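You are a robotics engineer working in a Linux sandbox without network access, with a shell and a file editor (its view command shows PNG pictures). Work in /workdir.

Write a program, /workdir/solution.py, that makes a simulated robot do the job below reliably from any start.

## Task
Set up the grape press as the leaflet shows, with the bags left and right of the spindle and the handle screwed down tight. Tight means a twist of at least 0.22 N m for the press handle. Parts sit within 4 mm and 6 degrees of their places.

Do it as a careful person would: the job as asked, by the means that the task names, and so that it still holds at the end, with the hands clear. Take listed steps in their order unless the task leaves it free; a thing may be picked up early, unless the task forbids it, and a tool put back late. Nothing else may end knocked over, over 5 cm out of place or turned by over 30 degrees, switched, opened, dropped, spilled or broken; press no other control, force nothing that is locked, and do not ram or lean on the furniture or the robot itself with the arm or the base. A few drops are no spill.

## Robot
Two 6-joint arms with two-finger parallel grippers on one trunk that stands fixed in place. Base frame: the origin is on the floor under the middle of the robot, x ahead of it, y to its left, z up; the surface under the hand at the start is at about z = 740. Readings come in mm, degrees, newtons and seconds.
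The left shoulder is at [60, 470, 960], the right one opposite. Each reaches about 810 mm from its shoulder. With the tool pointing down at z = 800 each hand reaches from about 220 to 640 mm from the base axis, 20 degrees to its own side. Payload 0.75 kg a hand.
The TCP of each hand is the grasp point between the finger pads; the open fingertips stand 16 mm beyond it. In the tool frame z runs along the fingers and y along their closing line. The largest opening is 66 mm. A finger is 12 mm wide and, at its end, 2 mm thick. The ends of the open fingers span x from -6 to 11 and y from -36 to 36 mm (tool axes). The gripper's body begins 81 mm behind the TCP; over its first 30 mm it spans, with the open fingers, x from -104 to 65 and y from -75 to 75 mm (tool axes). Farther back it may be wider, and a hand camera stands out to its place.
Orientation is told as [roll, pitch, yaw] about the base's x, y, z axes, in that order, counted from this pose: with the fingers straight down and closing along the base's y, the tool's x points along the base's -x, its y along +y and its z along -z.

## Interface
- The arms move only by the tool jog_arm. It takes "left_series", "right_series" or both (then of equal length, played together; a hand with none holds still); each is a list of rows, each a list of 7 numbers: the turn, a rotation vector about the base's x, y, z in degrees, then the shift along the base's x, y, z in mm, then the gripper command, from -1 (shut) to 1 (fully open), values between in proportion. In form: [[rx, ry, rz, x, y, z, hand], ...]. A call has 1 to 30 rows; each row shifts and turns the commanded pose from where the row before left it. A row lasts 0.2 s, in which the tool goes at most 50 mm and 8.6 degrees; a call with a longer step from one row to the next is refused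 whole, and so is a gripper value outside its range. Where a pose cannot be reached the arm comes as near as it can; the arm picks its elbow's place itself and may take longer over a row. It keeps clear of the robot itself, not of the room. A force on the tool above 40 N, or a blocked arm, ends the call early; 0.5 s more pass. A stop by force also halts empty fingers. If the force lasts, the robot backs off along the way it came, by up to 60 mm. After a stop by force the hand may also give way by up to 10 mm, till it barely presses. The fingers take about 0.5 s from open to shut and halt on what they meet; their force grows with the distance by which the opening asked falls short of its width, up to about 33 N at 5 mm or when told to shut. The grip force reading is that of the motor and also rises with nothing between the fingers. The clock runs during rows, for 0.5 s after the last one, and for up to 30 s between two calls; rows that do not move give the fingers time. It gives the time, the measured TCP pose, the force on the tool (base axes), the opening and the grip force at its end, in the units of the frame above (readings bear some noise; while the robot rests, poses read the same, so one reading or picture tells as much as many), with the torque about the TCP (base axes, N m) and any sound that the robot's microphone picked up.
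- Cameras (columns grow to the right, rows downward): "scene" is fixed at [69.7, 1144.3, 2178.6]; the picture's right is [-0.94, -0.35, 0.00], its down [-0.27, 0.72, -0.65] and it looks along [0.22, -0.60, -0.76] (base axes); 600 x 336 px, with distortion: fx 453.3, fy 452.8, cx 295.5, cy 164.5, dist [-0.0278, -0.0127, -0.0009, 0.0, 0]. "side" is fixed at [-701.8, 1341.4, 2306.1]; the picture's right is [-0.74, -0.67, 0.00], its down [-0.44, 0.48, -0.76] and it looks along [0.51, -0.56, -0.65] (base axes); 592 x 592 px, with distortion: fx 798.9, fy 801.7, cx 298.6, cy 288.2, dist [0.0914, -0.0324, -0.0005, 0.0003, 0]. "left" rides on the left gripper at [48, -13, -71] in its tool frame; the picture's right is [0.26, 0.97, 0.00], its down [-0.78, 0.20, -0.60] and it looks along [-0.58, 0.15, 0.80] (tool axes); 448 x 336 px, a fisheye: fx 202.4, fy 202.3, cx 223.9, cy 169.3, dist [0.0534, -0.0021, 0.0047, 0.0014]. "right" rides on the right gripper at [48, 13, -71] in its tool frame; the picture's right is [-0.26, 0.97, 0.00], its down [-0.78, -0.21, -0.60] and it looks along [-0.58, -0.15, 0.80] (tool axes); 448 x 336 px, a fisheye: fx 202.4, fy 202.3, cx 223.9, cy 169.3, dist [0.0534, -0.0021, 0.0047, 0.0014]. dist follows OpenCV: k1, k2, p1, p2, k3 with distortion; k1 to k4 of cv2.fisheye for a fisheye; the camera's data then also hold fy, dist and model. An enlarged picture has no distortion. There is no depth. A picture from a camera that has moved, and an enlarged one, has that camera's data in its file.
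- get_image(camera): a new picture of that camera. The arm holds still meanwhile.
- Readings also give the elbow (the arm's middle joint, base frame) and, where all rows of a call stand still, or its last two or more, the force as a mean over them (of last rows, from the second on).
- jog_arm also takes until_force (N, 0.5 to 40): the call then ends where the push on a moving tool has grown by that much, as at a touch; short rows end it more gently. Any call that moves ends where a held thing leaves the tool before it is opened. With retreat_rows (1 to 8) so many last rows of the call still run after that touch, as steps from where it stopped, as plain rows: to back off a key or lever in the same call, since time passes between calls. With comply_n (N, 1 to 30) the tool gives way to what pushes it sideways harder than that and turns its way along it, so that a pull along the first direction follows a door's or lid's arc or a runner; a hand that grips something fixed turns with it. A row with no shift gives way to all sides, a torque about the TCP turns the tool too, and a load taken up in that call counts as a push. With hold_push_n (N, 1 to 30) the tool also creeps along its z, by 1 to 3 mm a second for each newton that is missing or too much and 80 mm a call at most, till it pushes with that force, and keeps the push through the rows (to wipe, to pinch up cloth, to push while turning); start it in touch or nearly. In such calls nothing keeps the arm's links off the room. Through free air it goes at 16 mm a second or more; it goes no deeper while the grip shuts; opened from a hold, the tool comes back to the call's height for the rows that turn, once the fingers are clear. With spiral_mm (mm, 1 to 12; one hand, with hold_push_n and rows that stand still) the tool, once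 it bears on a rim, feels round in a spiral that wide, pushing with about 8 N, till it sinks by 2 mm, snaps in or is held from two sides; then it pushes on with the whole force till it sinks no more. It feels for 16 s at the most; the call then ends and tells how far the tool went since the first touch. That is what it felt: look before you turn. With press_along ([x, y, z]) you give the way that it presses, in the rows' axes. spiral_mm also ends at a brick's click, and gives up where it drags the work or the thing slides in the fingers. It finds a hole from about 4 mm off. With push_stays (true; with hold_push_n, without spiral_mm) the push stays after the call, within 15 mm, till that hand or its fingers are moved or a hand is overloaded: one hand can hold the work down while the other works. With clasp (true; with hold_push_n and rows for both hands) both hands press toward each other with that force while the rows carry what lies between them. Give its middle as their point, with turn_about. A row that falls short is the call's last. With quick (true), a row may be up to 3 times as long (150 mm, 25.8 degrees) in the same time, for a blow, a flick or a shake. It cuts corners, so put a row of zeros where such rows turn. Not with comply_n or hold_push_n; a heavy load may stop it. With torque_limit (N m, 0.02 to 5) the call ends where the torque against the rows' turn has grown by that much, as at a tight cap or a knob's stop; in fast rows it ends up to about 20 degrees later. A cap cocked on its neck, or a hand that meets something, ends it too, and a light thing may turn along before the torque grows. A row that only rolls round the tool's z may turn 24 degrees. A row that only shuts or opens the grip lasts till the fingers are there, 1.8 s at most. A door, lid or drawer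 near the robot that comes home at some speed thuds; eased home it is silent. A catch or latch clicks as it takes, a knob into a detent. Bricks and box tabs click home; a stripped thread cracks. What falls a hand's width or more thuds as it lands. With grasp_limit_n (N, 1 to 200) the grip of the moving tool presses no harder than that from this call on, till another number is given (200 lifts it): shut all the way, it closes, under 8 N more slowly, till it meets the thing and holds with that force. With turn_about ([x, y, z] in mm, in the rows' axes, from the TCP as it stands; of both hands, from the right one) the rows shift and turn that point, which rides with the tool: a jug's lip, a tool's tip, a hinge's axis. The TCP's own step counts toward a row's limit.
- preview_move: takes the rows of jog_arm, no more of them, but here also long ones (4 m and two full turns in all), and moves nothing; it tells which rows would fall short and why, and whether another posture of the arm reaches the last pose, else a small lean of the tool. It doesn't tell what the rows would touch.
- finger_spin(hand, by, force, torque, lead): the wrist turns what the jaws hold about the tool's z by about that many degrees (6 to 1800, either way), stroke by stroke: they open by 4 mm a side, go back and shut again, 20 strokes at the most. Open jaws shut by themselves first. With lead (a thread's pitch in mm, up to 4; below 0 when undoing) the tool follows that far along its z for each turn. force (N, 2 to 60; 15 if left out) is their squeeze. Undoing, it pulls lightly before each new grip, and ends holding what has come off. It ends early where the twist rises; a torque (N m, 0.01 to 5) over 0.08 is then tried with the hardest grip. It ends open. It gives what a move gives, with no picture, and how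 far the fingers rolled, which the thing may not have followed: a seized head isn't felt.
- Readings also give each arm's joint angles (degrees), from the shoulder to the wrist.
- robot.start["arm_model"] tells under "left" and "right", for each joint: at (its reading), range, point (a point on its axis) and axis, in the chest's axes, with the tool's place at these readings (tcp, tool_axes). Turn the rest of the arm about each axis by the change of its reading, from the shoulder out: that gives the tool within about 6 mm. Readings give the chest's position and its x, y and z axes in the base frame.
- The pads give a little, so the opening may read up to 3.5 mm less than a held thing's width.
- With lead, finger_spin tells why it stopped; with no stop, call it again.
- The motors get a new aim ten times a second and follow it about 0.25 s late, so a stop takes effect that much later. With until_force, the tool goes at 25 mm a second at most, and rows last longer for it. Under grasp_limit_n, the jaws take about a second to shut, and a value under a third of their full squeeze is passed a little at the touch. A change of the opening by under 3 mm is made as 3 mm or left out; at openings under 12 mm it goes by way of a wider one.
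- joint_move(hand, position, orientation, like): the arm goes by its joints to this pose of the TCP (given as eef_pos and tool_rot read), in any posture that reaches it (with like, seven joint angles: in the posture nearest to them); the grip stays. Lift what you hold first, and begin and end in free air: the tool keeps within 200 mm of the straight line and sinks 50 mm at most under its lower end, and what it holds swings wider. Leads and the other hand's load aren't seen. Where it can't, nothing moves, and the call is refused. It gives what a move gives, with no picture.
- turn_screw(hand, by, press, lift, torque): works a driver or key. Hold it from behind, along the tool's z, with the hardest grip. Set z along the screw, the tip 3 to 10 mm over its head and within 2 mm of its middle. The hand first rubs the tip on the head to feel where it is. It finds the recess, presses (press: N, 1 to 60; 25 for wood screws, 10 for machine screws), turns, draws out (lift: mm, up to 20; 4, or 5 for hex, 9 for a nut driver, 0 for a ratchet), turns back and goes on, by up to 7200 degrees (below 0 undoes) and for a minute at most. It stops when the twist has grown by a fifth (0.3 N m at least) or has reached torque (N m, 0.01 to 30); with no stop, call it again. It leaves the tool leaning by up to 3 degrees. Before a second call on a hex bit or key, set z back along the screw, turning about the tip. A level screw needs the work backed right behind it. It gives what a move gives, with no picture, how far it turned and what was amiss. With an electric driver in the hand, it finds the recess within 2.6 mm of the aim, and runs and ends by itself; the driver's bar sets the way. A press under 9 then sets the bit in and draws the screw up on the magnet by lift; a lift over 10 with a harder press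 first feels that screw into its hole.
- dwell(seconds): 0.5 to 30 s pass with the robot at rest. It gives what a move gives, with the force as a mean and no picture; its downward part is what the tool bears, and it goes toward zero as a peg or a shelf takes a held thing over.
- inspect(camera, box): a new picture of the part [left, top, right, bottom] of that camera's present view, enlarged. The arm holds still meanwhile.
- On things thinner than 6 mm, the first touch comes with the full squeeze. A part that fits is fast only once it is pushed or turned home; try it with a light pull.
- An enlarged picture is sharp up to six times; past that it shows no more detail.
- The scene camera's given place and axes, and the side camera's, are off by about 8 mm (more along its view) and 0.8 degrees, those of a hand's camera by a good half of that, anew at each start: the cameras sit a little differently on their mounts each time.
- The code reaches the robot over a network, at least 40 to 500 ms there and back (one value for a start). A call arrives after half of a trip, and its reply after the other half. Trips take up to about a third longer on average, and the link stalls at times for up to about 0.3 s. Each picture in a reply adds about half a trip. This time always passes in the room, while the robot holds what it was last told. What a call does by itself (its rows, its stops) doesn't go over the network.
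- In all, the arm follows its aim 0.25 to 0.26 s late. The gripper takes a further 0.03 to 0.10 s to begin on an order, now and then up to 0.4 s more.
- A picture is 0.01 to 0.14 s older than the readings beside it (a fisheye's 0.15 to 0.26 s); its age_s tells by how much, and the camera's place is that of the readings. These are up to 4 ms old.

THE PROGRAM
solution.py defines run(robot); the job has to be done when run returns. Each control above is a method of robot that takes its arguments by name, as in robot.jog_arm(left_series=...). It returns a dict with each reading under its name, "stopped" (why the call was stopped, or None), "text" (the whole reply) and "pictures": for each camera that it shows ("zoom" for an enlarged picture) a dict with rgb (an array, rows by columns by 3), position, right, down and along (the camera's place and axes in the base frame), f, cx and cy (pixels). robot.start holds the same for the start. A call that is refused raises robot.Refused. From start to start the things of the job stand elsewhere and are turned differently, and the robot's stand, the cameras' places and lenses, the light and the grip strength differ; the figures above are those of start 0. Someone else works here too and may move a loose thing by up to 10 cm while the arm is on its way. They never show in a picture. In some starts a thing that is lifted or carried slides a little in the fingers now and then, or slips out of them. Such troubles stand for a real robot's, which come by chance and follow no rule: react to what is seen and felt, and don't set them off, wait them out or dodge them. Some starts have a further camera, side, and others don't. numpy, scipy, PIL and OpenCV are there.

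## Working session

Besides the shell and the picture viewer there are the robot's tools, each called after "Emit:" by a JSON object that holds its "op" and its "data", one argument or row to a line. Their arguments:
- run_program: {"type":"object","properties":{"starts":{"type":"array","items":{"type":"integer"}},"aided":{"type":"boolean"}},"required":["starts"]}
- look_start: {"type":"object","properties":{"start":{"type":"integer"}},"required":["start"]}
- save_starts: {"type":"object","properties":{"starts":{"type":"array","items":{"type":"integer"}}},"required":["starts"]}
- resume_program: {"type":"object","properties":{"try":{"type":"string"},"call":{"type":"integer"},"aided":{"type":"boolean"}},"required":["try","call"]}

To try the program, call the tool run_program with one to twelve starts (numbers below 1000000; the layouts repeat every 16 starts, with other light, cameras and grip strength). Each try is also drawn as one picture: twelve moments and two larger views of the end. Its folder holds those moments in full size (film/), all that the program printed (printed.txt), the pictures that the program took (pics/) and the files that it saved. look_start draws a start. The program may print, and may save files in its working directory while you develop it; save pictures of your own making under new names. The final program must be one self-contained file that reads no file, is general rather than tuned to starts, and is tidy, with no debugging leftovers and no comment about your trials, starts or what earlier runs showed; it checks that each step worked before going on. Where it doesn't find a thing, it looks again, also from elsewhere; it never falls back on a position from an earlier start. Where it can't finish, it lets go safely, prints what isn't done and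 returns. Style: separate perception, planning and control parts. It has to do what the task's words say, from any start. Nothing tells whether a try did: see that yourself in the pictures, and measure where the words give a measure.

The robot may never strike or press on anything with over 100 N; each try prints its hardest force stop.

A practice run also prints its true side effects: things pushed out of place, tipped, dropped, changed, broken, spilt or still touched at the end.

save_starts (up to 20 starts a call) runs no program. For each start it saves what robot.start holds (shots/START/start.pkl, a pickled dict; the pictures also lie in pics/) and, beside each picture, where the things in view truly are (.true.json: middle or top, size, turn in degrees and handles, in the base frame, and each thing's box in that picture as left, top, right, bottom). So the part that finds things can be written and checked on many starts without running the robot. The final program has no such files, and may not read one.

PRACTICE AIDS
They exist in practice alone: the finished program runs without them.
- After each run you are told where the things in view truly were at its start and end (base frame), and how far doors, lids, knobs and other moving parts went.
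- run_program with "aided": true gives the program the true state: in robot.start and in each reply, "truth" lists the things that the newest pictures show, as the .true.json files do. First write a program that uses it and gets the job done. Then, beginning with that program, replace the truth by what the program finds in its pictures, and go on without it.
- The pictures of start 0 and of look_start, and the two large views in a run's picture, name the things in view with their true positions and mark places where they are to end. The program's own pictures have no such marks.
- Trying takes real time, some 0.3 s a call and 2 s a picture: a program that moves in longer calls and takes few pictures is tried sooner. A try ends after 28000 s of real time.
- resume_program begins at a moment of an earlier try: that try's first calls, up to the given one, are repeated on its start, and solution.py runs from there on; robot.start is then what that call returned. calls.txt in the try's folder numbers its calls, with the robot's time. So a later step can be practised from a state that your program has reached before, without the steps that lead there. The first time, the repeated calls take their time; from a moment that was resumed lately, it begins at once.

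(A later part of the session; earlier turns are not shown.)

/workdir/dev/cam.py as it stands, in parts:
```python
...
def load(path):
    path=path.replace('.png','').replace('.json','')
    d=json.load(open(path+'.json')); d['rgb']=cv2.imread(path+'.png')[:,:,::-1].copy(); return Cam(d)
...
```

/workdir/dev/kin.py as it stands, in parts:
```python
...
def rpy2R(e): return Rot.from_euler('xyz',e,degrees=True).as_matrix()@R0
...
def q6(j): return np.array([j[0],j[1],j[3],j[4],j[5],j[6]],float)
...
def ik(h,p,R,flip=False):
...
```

```bash
cd /workdir; cat dev/kcal.py dev/kcal2.py dev/calcam.py solution.py; ls runs
```

```text
import pickle,sys
from edge import *
np.set_printoptions(linewidth=200,suppress=True,precision=2)
def grav(h,q):
    p,R,el,wr,ax=fk(h,q,True); sh=SH[h]
    M=[(0.79,sh+(el-sh)*0.72,2),(0.32,el+(wr-el)*0.35,3),(0.41,el+(wr-el)*0.83,4),(0.115,wr+R[:,2]*47,5),(0.18,wr+R[:,2]*91,6),(0.42,wr+R@[-34,0,100],6),(0.175,wr+R[:,2]*160,6)]
    return np.array([sum(m*9.81e-3*a@np.cross(c-o,[0,0,-1]) for m,c,k in M if k>j) for j,(o,a) in enumerate(ax)])
def data(run):
    F=pickle.load(open(f'/workdir/runs/{run}/fits.pkl','rb')); D=[]
    for f in F:
        if f['h'] not in SG or f['inl']<230: continue
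        h=f['h']; st=f['state']; p,R=np.array(st[h+'_eef_pos']),rpy2R(st[h+'_tool_rot'])
        q=q6(st[h+'_joint angles'])
        y=torv(f['R0']@f['R'].T)[2]; k=np.round(y/45)*45
        cq=ik(h,*f['cmd'][h])
        D.append(dict(h=h,q=q,tau=grav(h,q),p=Rz(k)@f['p'],R=Rz(k)@f['R'],mp=R.T@(f['p0']-p),mR=R.T@f['R0'],p0=f['p0'],R0=f['R0'],cq=cq,n=f['n'],F=st[h+'_force'],M=st[h+'_moment']))
    return D
def resid(d,base,scale,off,comp,mount,extra=0):
    h=d['h']; p,R=fk(h,d['q']+off+comp*d['tau']+extra)
    pc=p+R@(d['mp']+mount[3:]); Rc=R@rv(mount[:3])@d['mR']
    Rb=Rz(base[3]); Rm=Rb@d['R']
    return np.r_[torv(Rc@Rm.T)/0.15,(pc-Rc@d['R'].T@(d['p']*scale)-base[:3])/0.6]
if __name__=='__main__':
  for run in sys.argv[1:]:
    D=data(run); d=D[0]; B0=np.r_[d['p0']-d['R0']@d['R'].T@d['p'],0]
    def res(x):
        out=[]
        for d in D:
            y=x[5:23] if d['h']=='left' else x[23:41]
            out.append(resid(d,B0+x[:4],1+x[4]/100,y[:6],y[6:12],y[12:]))
        pr=np.r_[np.full(6,1/3),np.full(6,1/3),np.full(3,1/.5),np.full(3,1/4)]
        return np.r_[np.concatenate(out),x[5:23]*pr,x[23:41]*pr]
    x,r=gn(res,41,scale=4,iters=5,nrob=6*len(D)); r=r[:6*len(D)].reshape(-1,6)*[.15,.15,.15,.6,.6,.6]
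    print(run,'base',B0+x[:4],'scale%',round(x[4],2))
    for h,y in (('left',x[5:23]),('right',x[23:41])):
        m=np.array([d['h']==h for d in D])
        print(' ',h,m.sum(),'off',y[:6],'comp',y[6:12],'mount',y[12:],'rms',np.sqrt((r[m]**2).mean(0)))
from kcal import *
runs=['004_start1','004_start7','004_start12','004_start15']
DD=[data(r) for r in runs]
def rvs(v):
    v=np.radians(v); t=np.linalg.norm(v)+1e-12; k=v/t; K=np.array([[0,-k[2],k[1]],[k[2],0,-k[0]],[-k[1],k[0],0]]); return np.eye(3)+np.sin(t)*K+(1-np.cos(t))*K@K
def jac(d,B0):
    # params: base xyz yaw, scale, off6, comp6, mount6, backlash6(sign tau), backlash6 (sign of cmd err)
    sg=np.tanh(d['tau']/0.03); 
    def f(x): return resid(d,B0+x[:4],1.015+x[4]/100,x[5:11],x[11:17],x[17:23],x[23:29]*sg+x[29:35]*d['dir'])
    return f
import itertools
for D in DD:
    prev={}
    for d in D:
        d['dir']=np.sign(d['q']-prev.get(d['h'],d['q'])); prev[d['h']]=d['q']
def solve(sc,sb,sd,verbose=False):
    # global: scale,z,yaw,comp6,back6,dir6 ; per start: xy ; per arm: off6, comp6, mount6, back6
    NG=21; NS=2+2*24; N=NG+NS*4; x=np.zeros(N)
    pr=np.zeros(N); pr[3:9]=1/2; pr[9:15]=1/(1 if sb else 1e-3); pr[15:21]=1/(sd or 1e-3)
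    for i in range(4):
        for a in range(2):
            o=NG+NS*i+2+24*a; pr[o:o+24]=np.r_[np.full(6,1/3),1/(sc*np.array([1,.1,.2,.3,.6,1])+1e-4),np.full(3,1/.4),np.full(3,1/4),np.full(6,1/(sb*.2+1e-4))]
    for it in range(3):
        Js=[];rs=[]
        for i,D in enumerate(DD):
            d=D[0]; B0=np.r_[(d['p0']-d['R0']@d['R'].T@d['p'])[:2],800,0]
            for d in D:
                M=np.zeros((35,N)); o=NG+NS*i; oa=o+2+24*(d['h']=='right')
                M[0,o]=M[1,o+1]=M[2,1]=M[3,2]=M[4,0]=1
                for k in range(6): M[5+k,oa+k]=M[11+k,oa+6+k]=M[11+k,3+k]=M[17+k,oa+12+k]=M[23+k,oa+18+k]=M[23+k,9+k]=M[29+k,15+k]=1
                f=jac(d,B0); y=M@x; r=f(y); J=np.array([(f(y+1e-3*e)-r)/1e-3 for e in np.eye(35)]).T
                Js.append(J@M*2); rs.append(r*2)
        J=np.vstack(Js); r=np.concatenate(rs); H=J.T@J+np.diag(pr**2+1e-9); dx=np.linalg.solve(H,J.T@r+pr**2*x); x-=dx
    r=(r-J@dx).reshape(-1,6)/2*[.15,.15,.15,.6,.6,.6]; sd_=np.sqrt(np.diag(np.linalg.inv(H)))
    print(sc,sb,sd,'rms',np.round(np.sqrt((r**2).mean(0)),3)*10,'scale,z,yaw',x[:3],sd_[:3],'\n   comp',x[3:9],sd_[3:9],'\n   back',x[9:15],'dir',x[15:21])
    if verbose:
        for i in range(4):
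            for a in range(2):
                o=NG+NS*i+2+24*a; print(runs[i],x[o:o+6],x[o+6:o+12],x[o+12:o+18],x[o+18:o+24])
    return x
solve(0,0,0); solve(0.5,0,0,True); solve(0,1,0); solve(0,0,1); solve(.5,1,1,True)
from kcal import *
import os
COMP=np.array([0,-0.015,-0.11,0.04,-0.3,0])
def calib(run):
    fn=f'/workdir/runs/{run}/cal.pkl'
    if os.path.exists(fn): return pickle.load(open(fn,'rb'))
    D=data(run); d=D[0]; B0=np.r_[(d['p0']-d['R0']@d['R'].T@d['p'])[:2],800,0]
    pr=np.r_[np.full(6,1/3),1/np.array([.01,.03,.05,.1,.3,.1]),np.full(3,1/.4),np.full(3,1/5)]
    def res(x):
        out=[]
        for d in D:
            y=x[2:20] if d['h']=='left' else x[20:38]
            out.append(resid(d,B0+np.r_[x[:2],0,0],1.019,y[:6],COMP+y[6:12],y[12:]))
        return np.r_[np.concatenate(out),x[2:20]*pr,x[20:38]*pr]
    x,r=gn(res,38,scale=4,iters=4,nrob=6*len(D))
    out=dict(base=B0+np.r_[x[:2],0,0],left=x[2:20],right=x[20:38]); pickle.dump(out,open(fn,'wb')); return out
def truepose(cal,h,st):
    y=cal[h]; q=q6(st[h+'_joint angles']); p0,R0_=fk(h,q); p,R=fk(h,q+y[:6]+(COMP+y[6:12])*grav(h,q))
    return p+np.array(st[h+'_eef_pos'])-p0,R
def truecam(cal,h,st,pic):
    c=Cam(pic); p,R=np.array(st[h+'_eef_pos']),rpy2R(st[h+'_tool_rot']); y=cal[h]
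    pt,Rt=truepose(cal,h,st); c.p=pt+Rt@(R.T@(c.p-p)+y[15:]); c.R=Rt@rv(y[12:15])@R.T@c.R; c.tool=(pt,Rt); c.st=st; return c
def zooms(run,cal):
    L=pickle.load(open(f'/workdir/runs/{run}/log.pkl','rb'))
    return [truecam(cal,e['args']['camera'],e['state'],e['reply']['pictures']['zoom']) for e in L if e['name']=='inspect' and e['args']['camera'] in SG]
import sys, os
sys.path.insert(0, '/workdir/dev')
from ctl import *
def run(robot):
    g = Rig(robot)
    import io, contextlib
    try:
      with contextlib.redirect_stdout(io.StringIO()):
        for h in SG:
            g.line(h, g.cmd[h][0] * [1, 1, 0] + [0, 0, max(1060, g.cmd[h][0][2])]); g.go(h, np.array([300, -SG[h] * 440, 1060.]), toolR(SG[h] * 10, 0))
        for q0 in ([10, 35, 50, 20, 50, 10], [10, 0, 100, -30, 70, 30]):
            q0 = np.array(q0, float)
            for h in SG: g.joint(h, q0 - 2 * np.array([1, 1, 1, 1, 1, 1]), hold=2)
            seq = list(np.arange(-1.5, 1.6, 0.25)) + list(np.arange(1.25, -1.6, -0.25)) + [0, 0, 0, 1.5, 1.5, 1.5, -3, 3, 0]
            for k, s in enumerate(seq):
                rows = {h + '_series': g.rows(h, [fk(h, q0 + s)], 1.0) for h in SG}
                g.call('jog_arm', **rows); g.log[-1]['tag'] = (q0, s)
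                if k in (28, 31): g.call('dwell', seconds=5); g.log[-1]['tag'] = (q0, s)
    finally:
        g.save()
002_start0
003_start0
004_start1
004_start12
004_start15
004_start7
005_start1
006_start1
006_start6
```

View /workdir/start0/pics/000_scene.png

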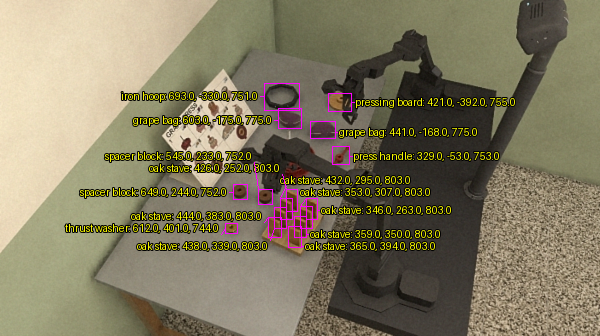

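View /workdir/start0/pics/000_side.png

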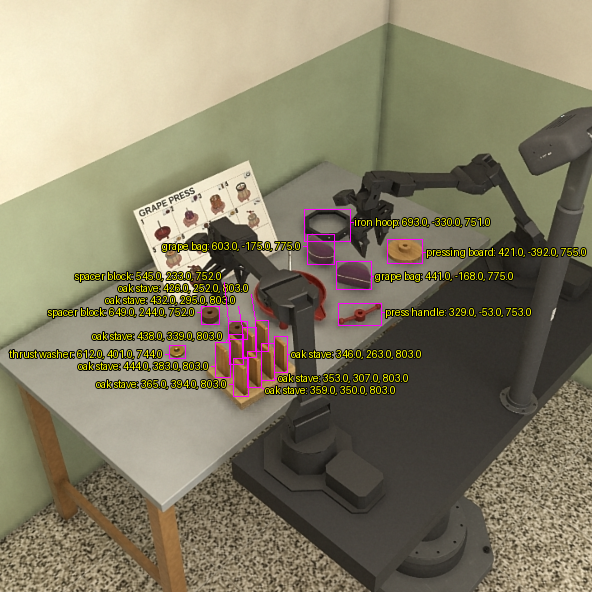

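```bash
cd /workdir; python3 -c "
import json
L=json.load(open('dev/layouts.json'))
print(type(L))
k=list(L)[0] if isinstance(L,dict) else 0
print(json.dumps(L[k])[:3000])
"; ls runs/005_start1/pics | head -80; ls shots/0 shots/0/pics
```

```text
<class 'dict'>
{"base": [510, 55], "things": [{"name": "oak stave", "centre": [365.0, 394.0, 803.0], "size": [10.0, 42.0, 115.0], "yaw": -98.0, "tilt": 0, "foot_top_z": [746.0, 861.0], "box": [233, 358, 248, 396]}, {"name": "oak stave", "centre": [359.0, 350.0, 803.0], "size": [10.0, 42.0, 115.0], "yaw": -98.0, "tilt": 0, "foot_top_z": [746.0, 861.0], "box": [247, 351, 261, 387]}, {"name": "oak stave", "centre": [353.0, 307.0, 803.0], "size": [10.0, 42.0, 115.0], "yaw": -98.0, "tilt": 0, "foot_top_z": [746.0, 861.0], "box": [261, 343, 274, 380]}, {"name": "oak stave", "centre": [346.0, 263.0, 803.0], "size": [10.0, 42.0, 115.0], "yaw": -98.0, "tilt": 0, "foot_top_z": [746.0, 861.0], "box": [274, 336, 287, 372]}, {"name": "oak stave", "centre": [444.0, 383.0, 803.0], "size": [10.0, 42.0, 115.0], "yaw": -98.0, "tilt": 0, "foot_top_z": [746.0, 861.0], "box": [215, 342, 230, 377]}, {"name": "oak stave", "centre": [438.0, 339.0, 803.0], "size": [10.0, 42.0, 115.0], "yaw": -98.0, "tilt": 0, "foot_top_z": [746.0, 861.0], "box": [229, 334, 243, 364]}, {"name": "oak stave", "centre": [432.0, 295.0, 803.0], "size": [10.0, 42.0, 115.0], "yaw": -98.0, "tilt": 0, "foot_top_z": [746.0, 861.0], "box": [242, 327, 256, 357]}, {"name": "oak stave", "centre": [426.0, 252.0, 803.0], "size": [10.0, 42.0, 115.0], "yaw": -98.0, "tilt": 0, "foot_top_z": [746.0, 861.0], "box": [255, 320, 268, 351]}, {"name": "iron hoop", "centre": [693.0, -330.0, 751.0], "size": [152.0, 152.0, 22.0], "yaw": 89.0, "tilt": 0, "foot_top_z": [740.0, 762.0], "box": [304, 209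, 350, 241]}, {"name": "grape bag", "centre": [441.0, -168.0, 775.0], "size": [46.0, 107.0, 70.0], "yaw": -67.0, "tilt": 0, "foot_top_z": [740.0, 810.0], "box": [336, 261, 371, 289]}, {"name": "grape bag", "centre": [603.0, -175.0, 775.0], "size": [46.0, 107.0, 70.0], "yaw": 83.0, "tilt": 0, "foot_top_z": [740.0, 810.0], "box": [307, 234, 334, 264]}, {"name": "pressing board", "centre": [421.0, -392.0, 755.0], "size": [114.0, 114.0, 30.0], "yaw": -180.0, "tilt": 0, "foot_top_z": [740.0, 770.0], "box": [387, 239, 422, 263]}, {"name": "spacer block", "centre": [649.0, 244.0, 752.0], "size": [52.0, 49.0, 24.0], "yaw": 40.0, "tilt": 0, "foot_top_z": [740.0, 764.0], "box": [201, 306, 219, 324]}, {"name": "spacer block", "centre": [545.0, 233.0, 752.0], "size": [52.0, 49.0, 24.0], "yaw": -142.0, "tilt": 0, "foot_top_z": [740.0, 764.0], "box": [228, 321, 247, 339]}, {"name": "thrust washer", "centre": [612.0, 401.0, 744.0], "size": [42.0, 40.0, 9.0], "yaw": -2.0, "tilt": 0, "foot_top_z": [740.0, 749.0], "box": [169, 345, 185, 358]}, {"name": "press handle", "centre": [329.0, -53.0, 753.0], "size": [146.0, 32.0, 27.0], "yaw": -107.0, "tilt": 0, "foot_top_z": [740.0, 767.0], "box": [338, 303, 381, 325]}]}
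122_right.json
122_right.png
123_zoom.json
123_zoom.png
126_right.json
126_right.png
127_zoom.json
127_zoom.png
131_right.json
131_right.png
132_zoom.json
132_zoom.png
135_right.json
135_right.png
136_zoom.json
136_zoom.png
138_right.json
138_right.png
139_zoom.json
139_zoom.png
141_right.json
141_right.png
142_zoom.json
142_zoom.png
145_right.json
145_right.png
146_zoom.json
146_zoom.png
148_right.json
148_right.png
149_zoom.json
149_zoom.png
151_right.json
151_right.png
152_zoom.json
152_zoom.png
155_right.json
155_right.png
156_zoom.json
156_zoom.png
158_right.json
158_right.png
159_zoom.json
159_zoom.png
161_right.json
161_right.png
162_zoom.json
162_zoom.png
167_left.json
167_left.png
168_zoom.json
168_zoom.png
170_left.json
170_left.png
171_zoom.json
171_zoom.png
174_left.json
174_left.png
175_zoom.json
175_zoom.png
177_left.json
177_left.png
178_zoom.json
178_zoom.png
180_left.json
180_left.png
181_zoom.json
181_zoom.png
184_left.json
184_left.png
185_zoom.json
185_zoom.png
187_left.json
187_left.png
188_zoom.json
188_zoom.png
190_left.json
190_left.png
191_zoom.json
191_zoom.png
shots/0:
pics
start.pkl

shots/0/pics:
000_left.json
000_left.png
000_left.true.json
000_right.json
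000_right.png
000_right.true.json
000_scene.json
000_scene.png
000_scene.true.json
000_side.json
000_side.png
000_side.true.json
```

```bash
cd /workdir; cat dev/mont.py; python3 dev/mont.py view/a.png 5 340 $(ls runs/005_start1/pics/*_zoom.png | head -20); python3 - <<'E'
import json
L=json.load(open('/workdir/dev/layouts.json'))
for k,v in L.items():
    T=v['things']
    st=[t for t in T if 'stave' in t['name']]
    import numpy as np
    c=np.mean([t['centre'] for t in st],0)
    print(k,v['base'],'rack',np.round(c[:2]),st[0]['yaw'],len(st),[(t['name'].split()[-1],int(t['centre'][0]),int(t['centre'][1]),int(t['yaw'])) for t in T if 'stave' not in t['name']])
E
```

```text
import sys, cv2, numpy as np
def mont(files, out, cols=3, size=None, label=True):
    ims=[]
    for f in files:
        im=cv2.imread(f) if isinstance(f,str) else f
        if size:
            s=size/max(im.shape[:2]); im=cv2.resize(im,None,fx=s,fy=s,interpolation=cv2.INTER_CUBIC if s>1 else cv2.INTER_AREA)
        im=im.copy()
        if label and isinstance(f,str): cv2.putText(im,f.split('/')[-1][:-4],(3,12),0,0.4,(0,255,255),1)
        ims.append(im)
    h=max(i.shape[0] for i in ims); w=max(i.shape[1] for i in ims)
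    rows=(len(ims)+cols-1)//cols
    M=np.zeros((rows*h,cols*w,3),np.uint8)
    for k,i in enumerate(ims):
        r,c=divmod(k,cols); M[r*h:r*h+i.shape[0],c*w:c*w+i.shape[1]]=i
    cv2.imwrite(out,M)
if __name__=='__main__':
    out=sys.argv[1]; cols=int(sys.argv[2]); size=int(sys.argv[3]) or None
    mont(sys.argv[4:],out,cols,size)
0 [510, 55] rack [395. 323.] -98.0 8 [('hoop', 693, -330, 89), ('bag', 441, -168, -67), ('bag', 603, -175, 83), ('board', 421, -392, -180), ('block', 649, 244, 40), ('block', 545, 233, -142), ('washer', 612, 401, -2), ('handle', 329, -53, -107)]
1 [558.0, -48.0] rack [429. 218.] -92.0 8 [('hoop', 725, -402, 172), ('bag', 354, -190, -178), ('bag', 598, -249, 102), ('board', 514, -387, 119), ('block', 637, 177, 138), ('block', 600, 324, -142), ('washer', 403, 398, 90), ('handle', 368, 7, -105)]
2 [502.0, -44.0] rack [396. 204.] -98.0 8 [('hoop', 657, -430, 70), ('bag', 418, -217, 78), ('bag', 612, -249, -57), ('board', 424, -408, 94), ('block', 574, 308, -57), ('block', 614, 202, -167), ('washer', 689, 348, -7), ('handle', 318, -135, -93)]
3 [562.0, -20.0] rack [464. 249.] -110.0 8 [('hoop', 613, -365, 67), ('bag', 407, -260, 139), ('bag', 617, -200, -102), ('board', 419, -460, 103), ('block', 636, 239, -120), ('block', 426, 465, -48), ('washer', 645, 379, 27), ('handle', 375, -54, 84)]
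4 [558.0, -44.0] rack [452. 218.] -105.0 8 [('hoop', 596, -409, 67), ('bag', 417, -245, -115), ('bag', 578, -196, -91), ('board', 393, -379, 92), ('block', 610, 167, 66), ('block', 384, 383, -34), ('washer', 661, 400, 94), ('handle', 364, 4, -79)]
5 [558.0, -52.0] rack [451. 271.] -95.0 8 [('hoop', 734, -372, -30), ('bag', 432, -218, 79), ('bag', 570, -260, 10), ('board', 502, -418, -5), ('block', 652, 380, -79), ('block', 618, 287, 58), ('washer', 608, 105, 112), ('handle', 359, -48, -90)]
6 [562.0, 0.0] rack [456. 270.] -74.0 8 [('hoop', 696, -322, -169), ('bag', 526, -248, -157), ('bag', 637, -156, 91), ('board', 482, -430, -108), ('block', 541, 442, -177), ('block', 759, 335, -153), ('washer', 657, 191, -31), ('handle', 382, -64, -100)]
7 [558.0, -100.0] rack [463. 204.] -88.0 8 [('hoop', 682, -533, 8), ('bag', 494, -293, -168), ('bag', 654, -280, -63), ('board', 464, -514, -111), ('block', 599, 67, 81), ('block', 625, 176, 4), ('washer', 371, 65, 22), ('handle', 384, -218, -79)]
8 [510.0, -100.0] rack [516. 138.] -91.0 8 [('hoop', 630, -452, -138), ('bag', 349, -374, 174), ('bag', 508, -252, -86), ('board', 398, -540, -15), ('block', 690, 223, -59), ('block', 592, 390, -40), ('washer', 543, 310, -38), ('handle', 320, -57, -79)]
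9 [510.0, -152.0] rack [376. 134.] -91.0 8 [('hoop', 612, -571, -156), ('bag', 433, -377, 127), ('bag', 545, -377, -16), ('board', 406, -519, -78), ('block', 625, 249, 61), ('block', 400, 281, -90), ('washer', 559, 107, -54), ('handle', 311, -102, 99)]
10 [506.0, -44.0] rack [404. 248.] -62.0 8 [('hoop', 494, -509, -179), ('bag', 456, -218, 72), ('bag', 667, -276, 126), ('board', 378, -346, -75), ('block', 587, 283, -136), ('block', 520, 419, 175), ('washer', 564, 196, 168), ('handle', 316, -40, 57)]
11 [554.0, 4.0] rack [482. 263.] -103.0 8 [('hoop', 732, -394, -68), ('bag', 421, -222, 90), ('bag', 595, -192, -117), ('board', 528, -367, -76), ('block', 760, 366, 76), ('block', 701, 229, 100), ('washer', 627, 241, -61), ('handle', 352, 26, -83)]
12 [506.0, -152.0] rack [389.  95.] -93.0 8 [('hoop', 574, -584, -22), ('bag', 443, -300, -85), ('bag', 528, -400, 79), ('board', 370, -534, -161), ('block', 642, 243, 17), ('block', 560, 205, 50), ('washer', 592, 92, -56), ('handle', 320, -175, 83)]
13 [510.0, -48.0] rack [400. 199.] -63.0 8 [('hoop', 666, -388, 176), ('bag', 406, -223, -67), ('bag', 642, -215, -91), ('board', 421, -421, -20), ('block', 590, 139, -171), ('block', 598, 310, -102), ('washer', 326, 357, -92), ('handle', 318, -77, 103)]
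14 [474.0, 64.0] rack [372. 338.] -86.0 8 [('hoop', 562, -320, -180), ('bag', 391, -96, 89), ('bag', 607, -132, 32), ('board', 358, -321, 95), ('block', 554, 400, 15), ('block', 557, 238, 168), ('washer', 652, 334, 50), ('handle', 332, 57, -88)]
15 [558.0, -100.0] rack [532. 156.] -86.0 8 [('hoop', 726, -470, 20), ('bag', 442, -331, -130), ('bag', 658, -293, -139), ('board', 468, -482, -132), ('block', 444, 318, 116), ('block', 675, 371, -12), ('washer', 744, 246, 151), ('handle', 332, -139, -123)]
```

View /workdir/view/a.png

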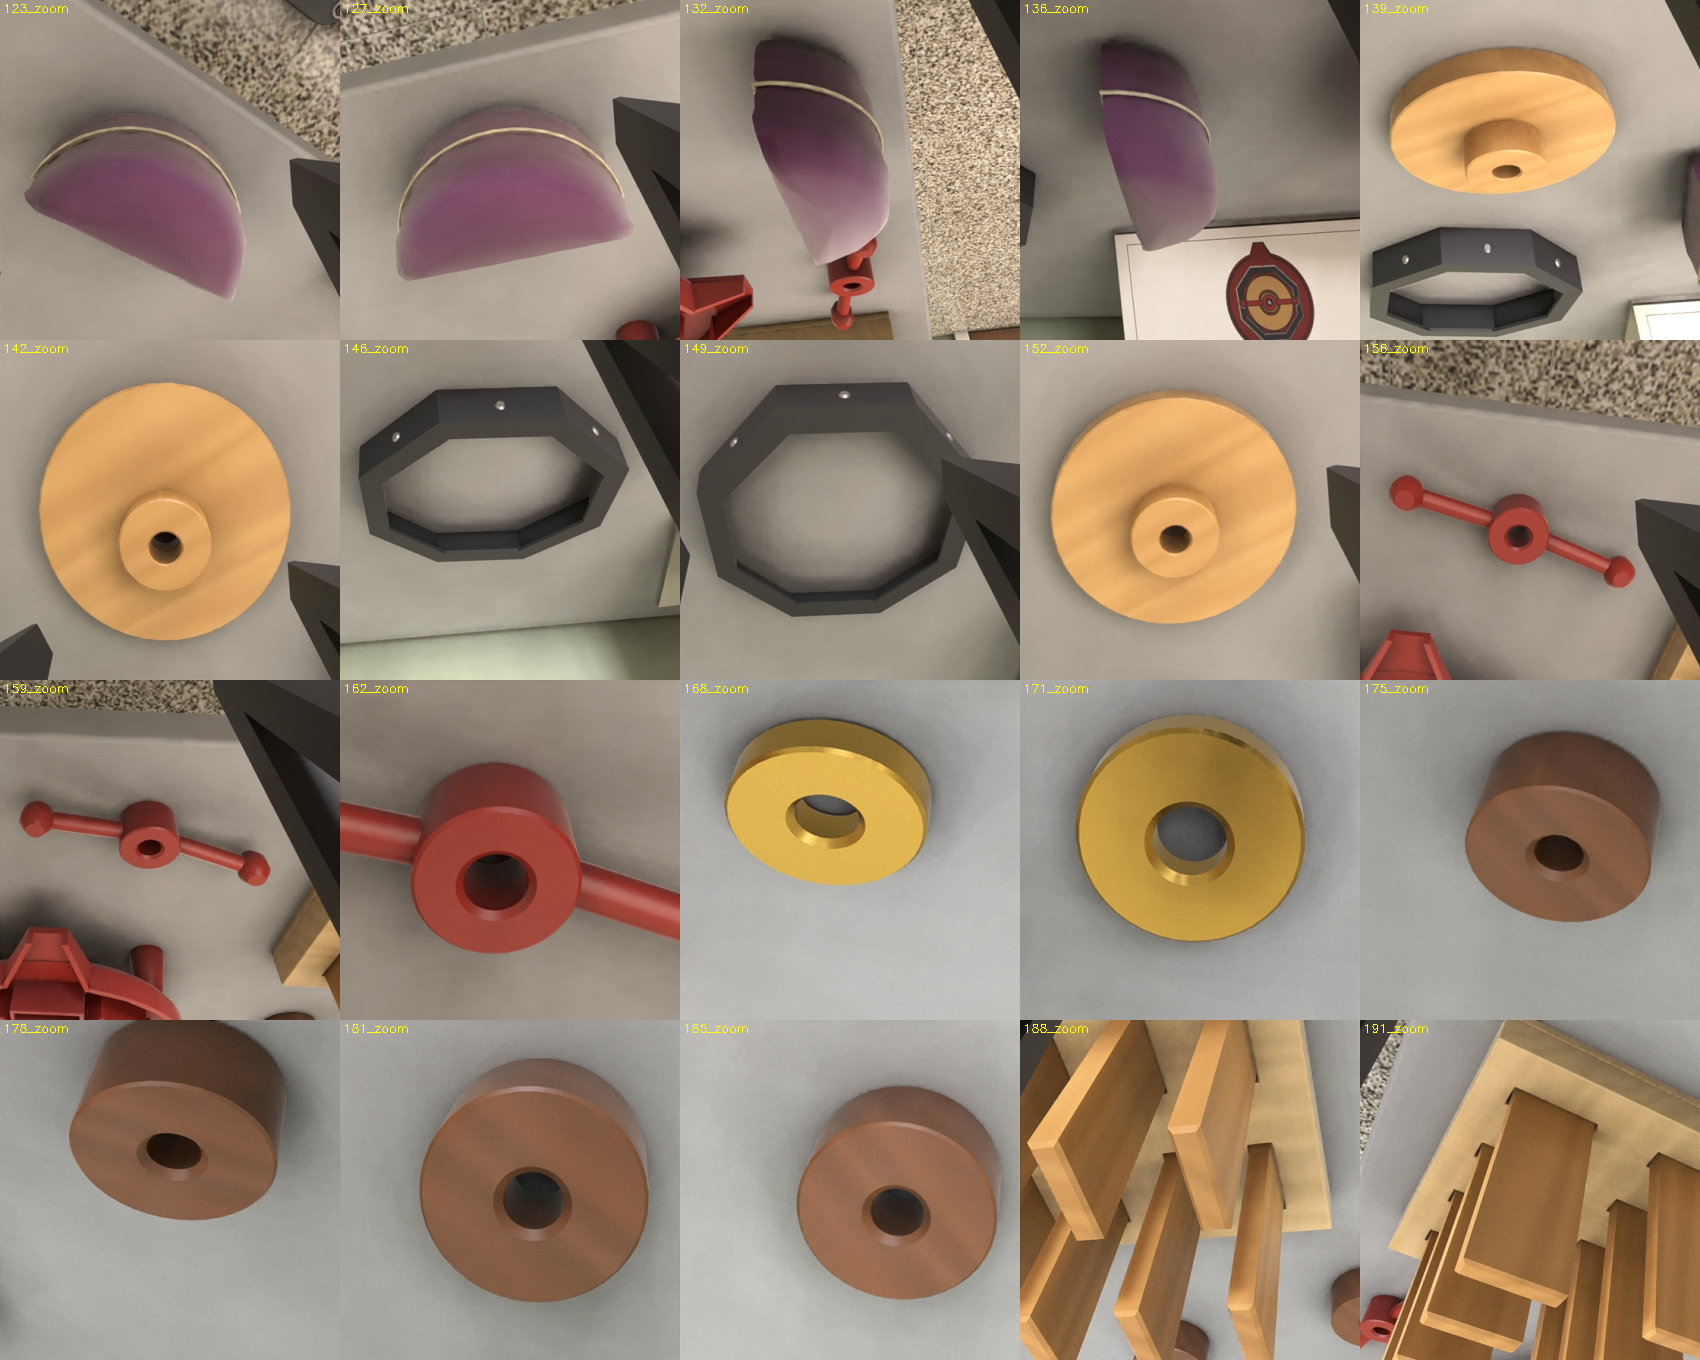

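```bash
cd /workdir/dev; python3 - <<'E'
import pickle
from kin import *
np.set_printoptions(linewidth=200,suppress=True,precision=2)
L=pickle.load(open('/workdir/runs/006_start1/log.pkl','rb'))
h='left'
for e in L:
    if 'tag' not in e: continue
    q0,s=e['tag']
    if q0[1]!=35: continue
    st=e['state']; q=q6(st[h+'_joint angles']); p,R=np.array(st[h+'_eef_pos']),rpy2R(st[h+'_tool_rot'])
    qi=ik(h,p,R); pc,Rc=e['cmd'][h]
    print(e['name'][:3],'%5.2f'%s,q-q0-s,qi-q,np.round(p-pc,1),st[h+'_force'],st[h+'_moment'])
print(L[-1]['reply']['text'])
E
```

```text
jog -1.50 [-0.4 -0.4  0.7  0.9 -0.4 -1. ] [ 0.03  0.01  0.05 -0.06 -0.08  0.12] [-0.3  2.6  0.5] [1.1, 0.3, 3.6] [0.19, -0.01, -0.01]
jog -1.25 [-0.35 -0.15  0.75  0.95 -0.25 -0.75] [ 0.04 -0.03  0.16 -0.03 -0.14 -0.  ] [-0.5  1.7 -3.2] [-9.4, 0.9, -3.1] [0.04, -0.25, 0.1]
jog -1.00 [-0.3 -0.1  0.5  0.7 -0.4 -0.5] [ 0.05 -0.09  0.12 -0.1  -0.14  0.15] [ 0.3  1.8 -0.8] [2.5, -0.5, 3.0] [0.02, 0.04, 0.01]
jog -0.75 [-0.45 -0.05  0.25  0.65 -0.25 -0.75] [ 0.04  0.05 -0.05  0.03  0.02  0.06] [ 1.   3.1 -0.4] [-3.1, 0.6, 1.0] [0.08, -0.2, 0.11]
jog -0.50 [-0.4 -0.3  0.5  0.8 -0.4 -0.9] [ 0.03  0.01  0.03 -0.04 -0.06  0.06] [0.3 2.7 1. ] [2.1, -0.2, 3.0] [0.08, -0.09, 0.01]
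jog -0.25 [-0.35 -0.25  0.65  0.75 -0.45 -0.95] [ 0.03 -0.1   0.13 -0.06 -0.11  0.01] [-0.1  2.5  0. ] [2.2, 0.5, 4.1] [0.11, 0.02, -0.02]
jog  0.00 [-0.4 -0.3  0.5  0.7 -0.4 -0.6] [ 0.01 -0.04  0.06 -0.04 -0.09  0.08] [0.4 3.2 1.4] [-0.8, 0.2, 2.2] [0.04, -0.26, 0.09]
jog  0.25 [-0.35 -0.25  0.65  0.75 -0.45 -0.85] [ 0.05  0.02  0.08 -0.08 -0.07  0.09] [ 0.1  2.2 -1.2] [3.1, -0.8, 4.5] [0.14, 0.16, -0.07]
jog  0.50 [-0.3 -0.3  0.7  0.7 -0.5 -0.6] [ 0.02 -0.05  0.16 -0.06 -0.13  0.  ] [-0.1  2.2 -0.6] [-1.5, 0.8, 1.0] [0.05, -0.15, 0.09]
jog  0.75 [-0.35 -0.25  0.55  0.75 -0.45 -0.65] [-0.03  0.03  0.03  0.01  0.02  0.07] [ 0.4  2.8 -0.2] [3.1, 0.1, 3.3] [0.02, 0.1, -0.04]
jog  1.00 [-0.4 -0.1  0.8  0.8 -0.1 -0.8] [-0.05 -0.03  0.04  0.04 -0.09 -0.03] [-0.5  3.3 -3.6] [-11.6, 2.7, -2.5] [-0.06, -0.24, 0.06]
jog  1.25 [-0.25 -0.25  0.45  0.55 -0.25 -0.35] [-0.03 -0.04  0.1   0.04 -0.12 -0.03] [-0.   2.   0.6] [-2.5, 0.4, 2.2] [-0.02, -0.1, 0.03]
jog  1.50 [-0.4 -0.4  0.9  0.8 -0.5 -0.8] [ 0.04 -0.04 -0.   -0.04 -0.03  0.2 ] [-0.4  2.7  0.2] [-0.2, 0.1, 2.4] [-0.07, -0.1, 0.05]
jog  1.25 [-0.15 -0.05  1.15  0.75 -0.15 -0.45] [ 0.05 -0.04  0.04 -0.03 -0.03  0.16] [-2.3 -0.1 -6.8] [-10.3, 1.6, -0.8] [0.06, 0.11, -0.04]
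jog  1.00 [-0.2  0.2  1.2  1.  -0.2 -1. ] [-0.01 -0.05  0.13  0.07 -0.12  0.03] [ -1.7   0.3 -10. ] [-4.5, 1.2, -0.8] [0.04, 0.25, -0.07]
jog  0.75 [-0.25  0.35  1.25  1.25 -0.05 -0.75] [ 0.07  0.06 -0.01 -0.11 -0.05  0.19] [ -1.8  -0.4 -12.8] [-9.4, 2.1, -3.8] [-0.05, 0.14, -0.05]
jog  0.50 [-0.1  0.6  1.4  1.2 -0.4 -0.5] [-0.02  0.01  0.04 -0.03 -0.09  0.06] [ -1.   -1.  -15.7] [-2.0, 0.2, -1.7] [-0.05, 0.27, -0.09]
jog  0.25 [-0.15  0.85  1.35  1.05 -0.15 -0.85] [-0.03 -0.02  0.04  0.06 -0.09  0.01] [ -0.9  -0.4 -18.5] [-3.6, 0.0, -3.7] [-0.08, 0.13, -0.06]
jog  0.00 [-0.1  1.1  0.6  0.7  0.1 -0.6] [ 0.01 -0.03  0.05 -0.01 -0.15  0.07] [  0.6  -0.7 -16.6] [9.8, -2.3, 1.1] [0.13, 0.17, -0.1]
jog -0.25 [-0.05  1.35  0.85  0.65  0.05 -0.35] [-0.06 -0.02 -0.03  0.13 -0.07 -0.07] [  0.7  -0.7 -20.9] [-0.5, 0.4, -2.9] [-0.05, 0.14, -0.06]
jog -0.50 [-0.2  1.5  1.   1.   0.2 -0.8] [ 0.03 -0.01  0.08 -0.14 -0.2   0.15] [  0.7  -0.3 -24.8] [2.4, 0.1, -3.6] [0.09, 0.12, -0.02]
jog -0.75 [-0.15  1.65  1.25  1.05 -0.25 -0.55] [ 0.05 -0.03 -0.04 -0.01 -0.01  0.09] [  1.3  -1.4 -26.6] [7.1, -1.1, -2.5] [0.02, 0.16, -0.05]
jog -1.00 [-0.2  1.7  1.2  1.3 -0.1 -1. ] [-0.04 -0.   -0.    0.09 -0.02 -0.06] [  1.5  -0.8 -27.4] [7.0, -1.2, -1.5] [-0.03, 0.23, -0.11]
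jog -1.25 [-0.05  1.65  1.15  1.05 -0.15 -0.65] [ 0.03  0.05 -0.04 -0.07 -0.12  0.12] [  1.9  -2.3 -26.8] [9.4, -0.9, -1.8] [-0.03, 0.22, -0.12]
jog -1.50 [ 0.   1.5  1.2  0.8 -0.4 -0.4] [-0.04  0.02 -0.04  0.06 -0.06 -0.06] [  2.3  -1.7 -24.7] [13.3, -2.0, 0.3] [-0.01, 0.21, -0.07]
jog  0.00 [-0.2  0.   1.4  0.7 -1.  -0.9] [ 0.03  0.05  0.06  0.13 -0.07 -0.05] [ 0.2  0.8 -8.5] [10.7, -2.5, 3.2] [0.09, -0.25, 0.12]
jog  0.00 [-0.1  0.   1.5  0.8 -1.  -0.9] [-0.05  0.01  0.06  0.04 -0.05  0.  ] [-0.2  0.5 -8.8] [9.2, -1.7, 2.5] [0.08, -0.23, 0.09]
jog  0.00 [-0.1  0.   1.5  0.8 -0.9 -0.9] [-0.04 -0.02  0.13  0.05 -0.19 -0.02] [-0.3  0.5 -8.9] [9.1, -2.2, 1.3] [0.06, -0.24, 0.09]
jog  1.50 [-0.2 -0.7  1.2  0.7 -0.8 -1.1] [ 0.02  0.08 -0.04  0.    0.03  0.05] [-1.1  1.1  0.7] [3.0, -0.8, 3.6] [0.1, 0.04, -0.05]
dwe  1.50 [-0.2 -0.6  1.7  0.8 -0.8 -1.1] [ 0.03  0.07 -0.09 -0.1  -0.03  0.19] [-1.9  1.2 -3.5] [1.5, -0.8, 2.4] [0.13, 0.14, -0.05]
jog  1.50 [-0.2 -0.6  1.7  0.8 -0.8 -1.1] [ 0.02  0.06 -0.04 -0.07 -0.06  0.15] [-1.9  1.3 -3.7] [1.4, -1.5, 2.8] [0.14, 0.16, -0.09]
jog  1.50 [-0.2 -0.6  1.7  0.8 -0.8 -1.1] [ 0.02  0.06 -0.   -0.06 -0.1   0.13] [-1.9  1.3 -3.9] [1.9, 0.3, 3.3] [0.12, 0.15, -0.07]
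jog -3.00 [-0.6  1.8  0.9  1.6  0.5 -1.1] [ 0.07 -0.06 -0.07 -0.14 -0.03  0.23] [  3.2   1.9 -26.9] [0.8, 0.4, -4.0] [-0.12, 0.05, 0.0]
dwe -3.00 [-0.5  1.6  0.4  1.3  0.5 -1. ] [-0.02  0.08 -0.15 -0.08  0.04  0.18] [  3.7   2.2 -22. ] [-0.6, 0.8, -3.7] [-0.07, -0.04, 0.01]
jog  3.00 [-0.3 -0.4  0.4  0.6 -0.1 -0.8] [ 0.01  0.04 -0.13 -0.07 -0.01  0.1 ] [0.1 2.1 3. ] [0.8, -0.5, 1.8] [0.07, -0.25, 0.12]
jog  0.00 [-0.4  1.4  1.8  1.2 -0.3 -0.8] [ 0.04  0.   -0.04 -0.13 -0.08  0.13] [  0.2   1.8 -27.7] [1.8, -0.3, -3.5] [-0.06, 0.11, -0.09]
time_s: 105.6
left_eef_pos: [461.6, 492.7, 1027.1]
left_tool_rot: [22.7, -19.0, 7.6]
left_force: [0.1, -0.7, -3.5]
left_moment: [-0.08, 0.23, 0.13]
left_grip_width: 66.0
left_finger_force: 0.1
left_joint angles: [9.9, 0.8, 0.0, 100.3, -29.1, 70.5, 29.1]
left_elbow: [122.9, 458.9, 1258.8]
right_eef_pos: [461.4, -493.2, 1030.2]
right_tool_rot: [-22.2, -19.1, -7.4]
right_force: [0.4, -0.1, -4.3]
right_moment: [0.06, 0.1, -0.09]
right_grip_width: 66.0
right_finger_force: 0.1
right_joint angles: [9.6, 0.3, 0.0, 100.1, -28.5, 70.5, 28.2]
right_elbow: [119.9, -460.0, 1260.1]
left joints allow a turn about the tool's z of: [200.0, -140.0]
right joints allow a turn about the tool's z of: [140.0, -200.0]
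chest position: [0.2, -0.1, 960.0]
chest axes: [[1.0, 0.0, 0.0], [0.0, 1.0, 0.0], [0.0, 0.0, 1.0]]
```

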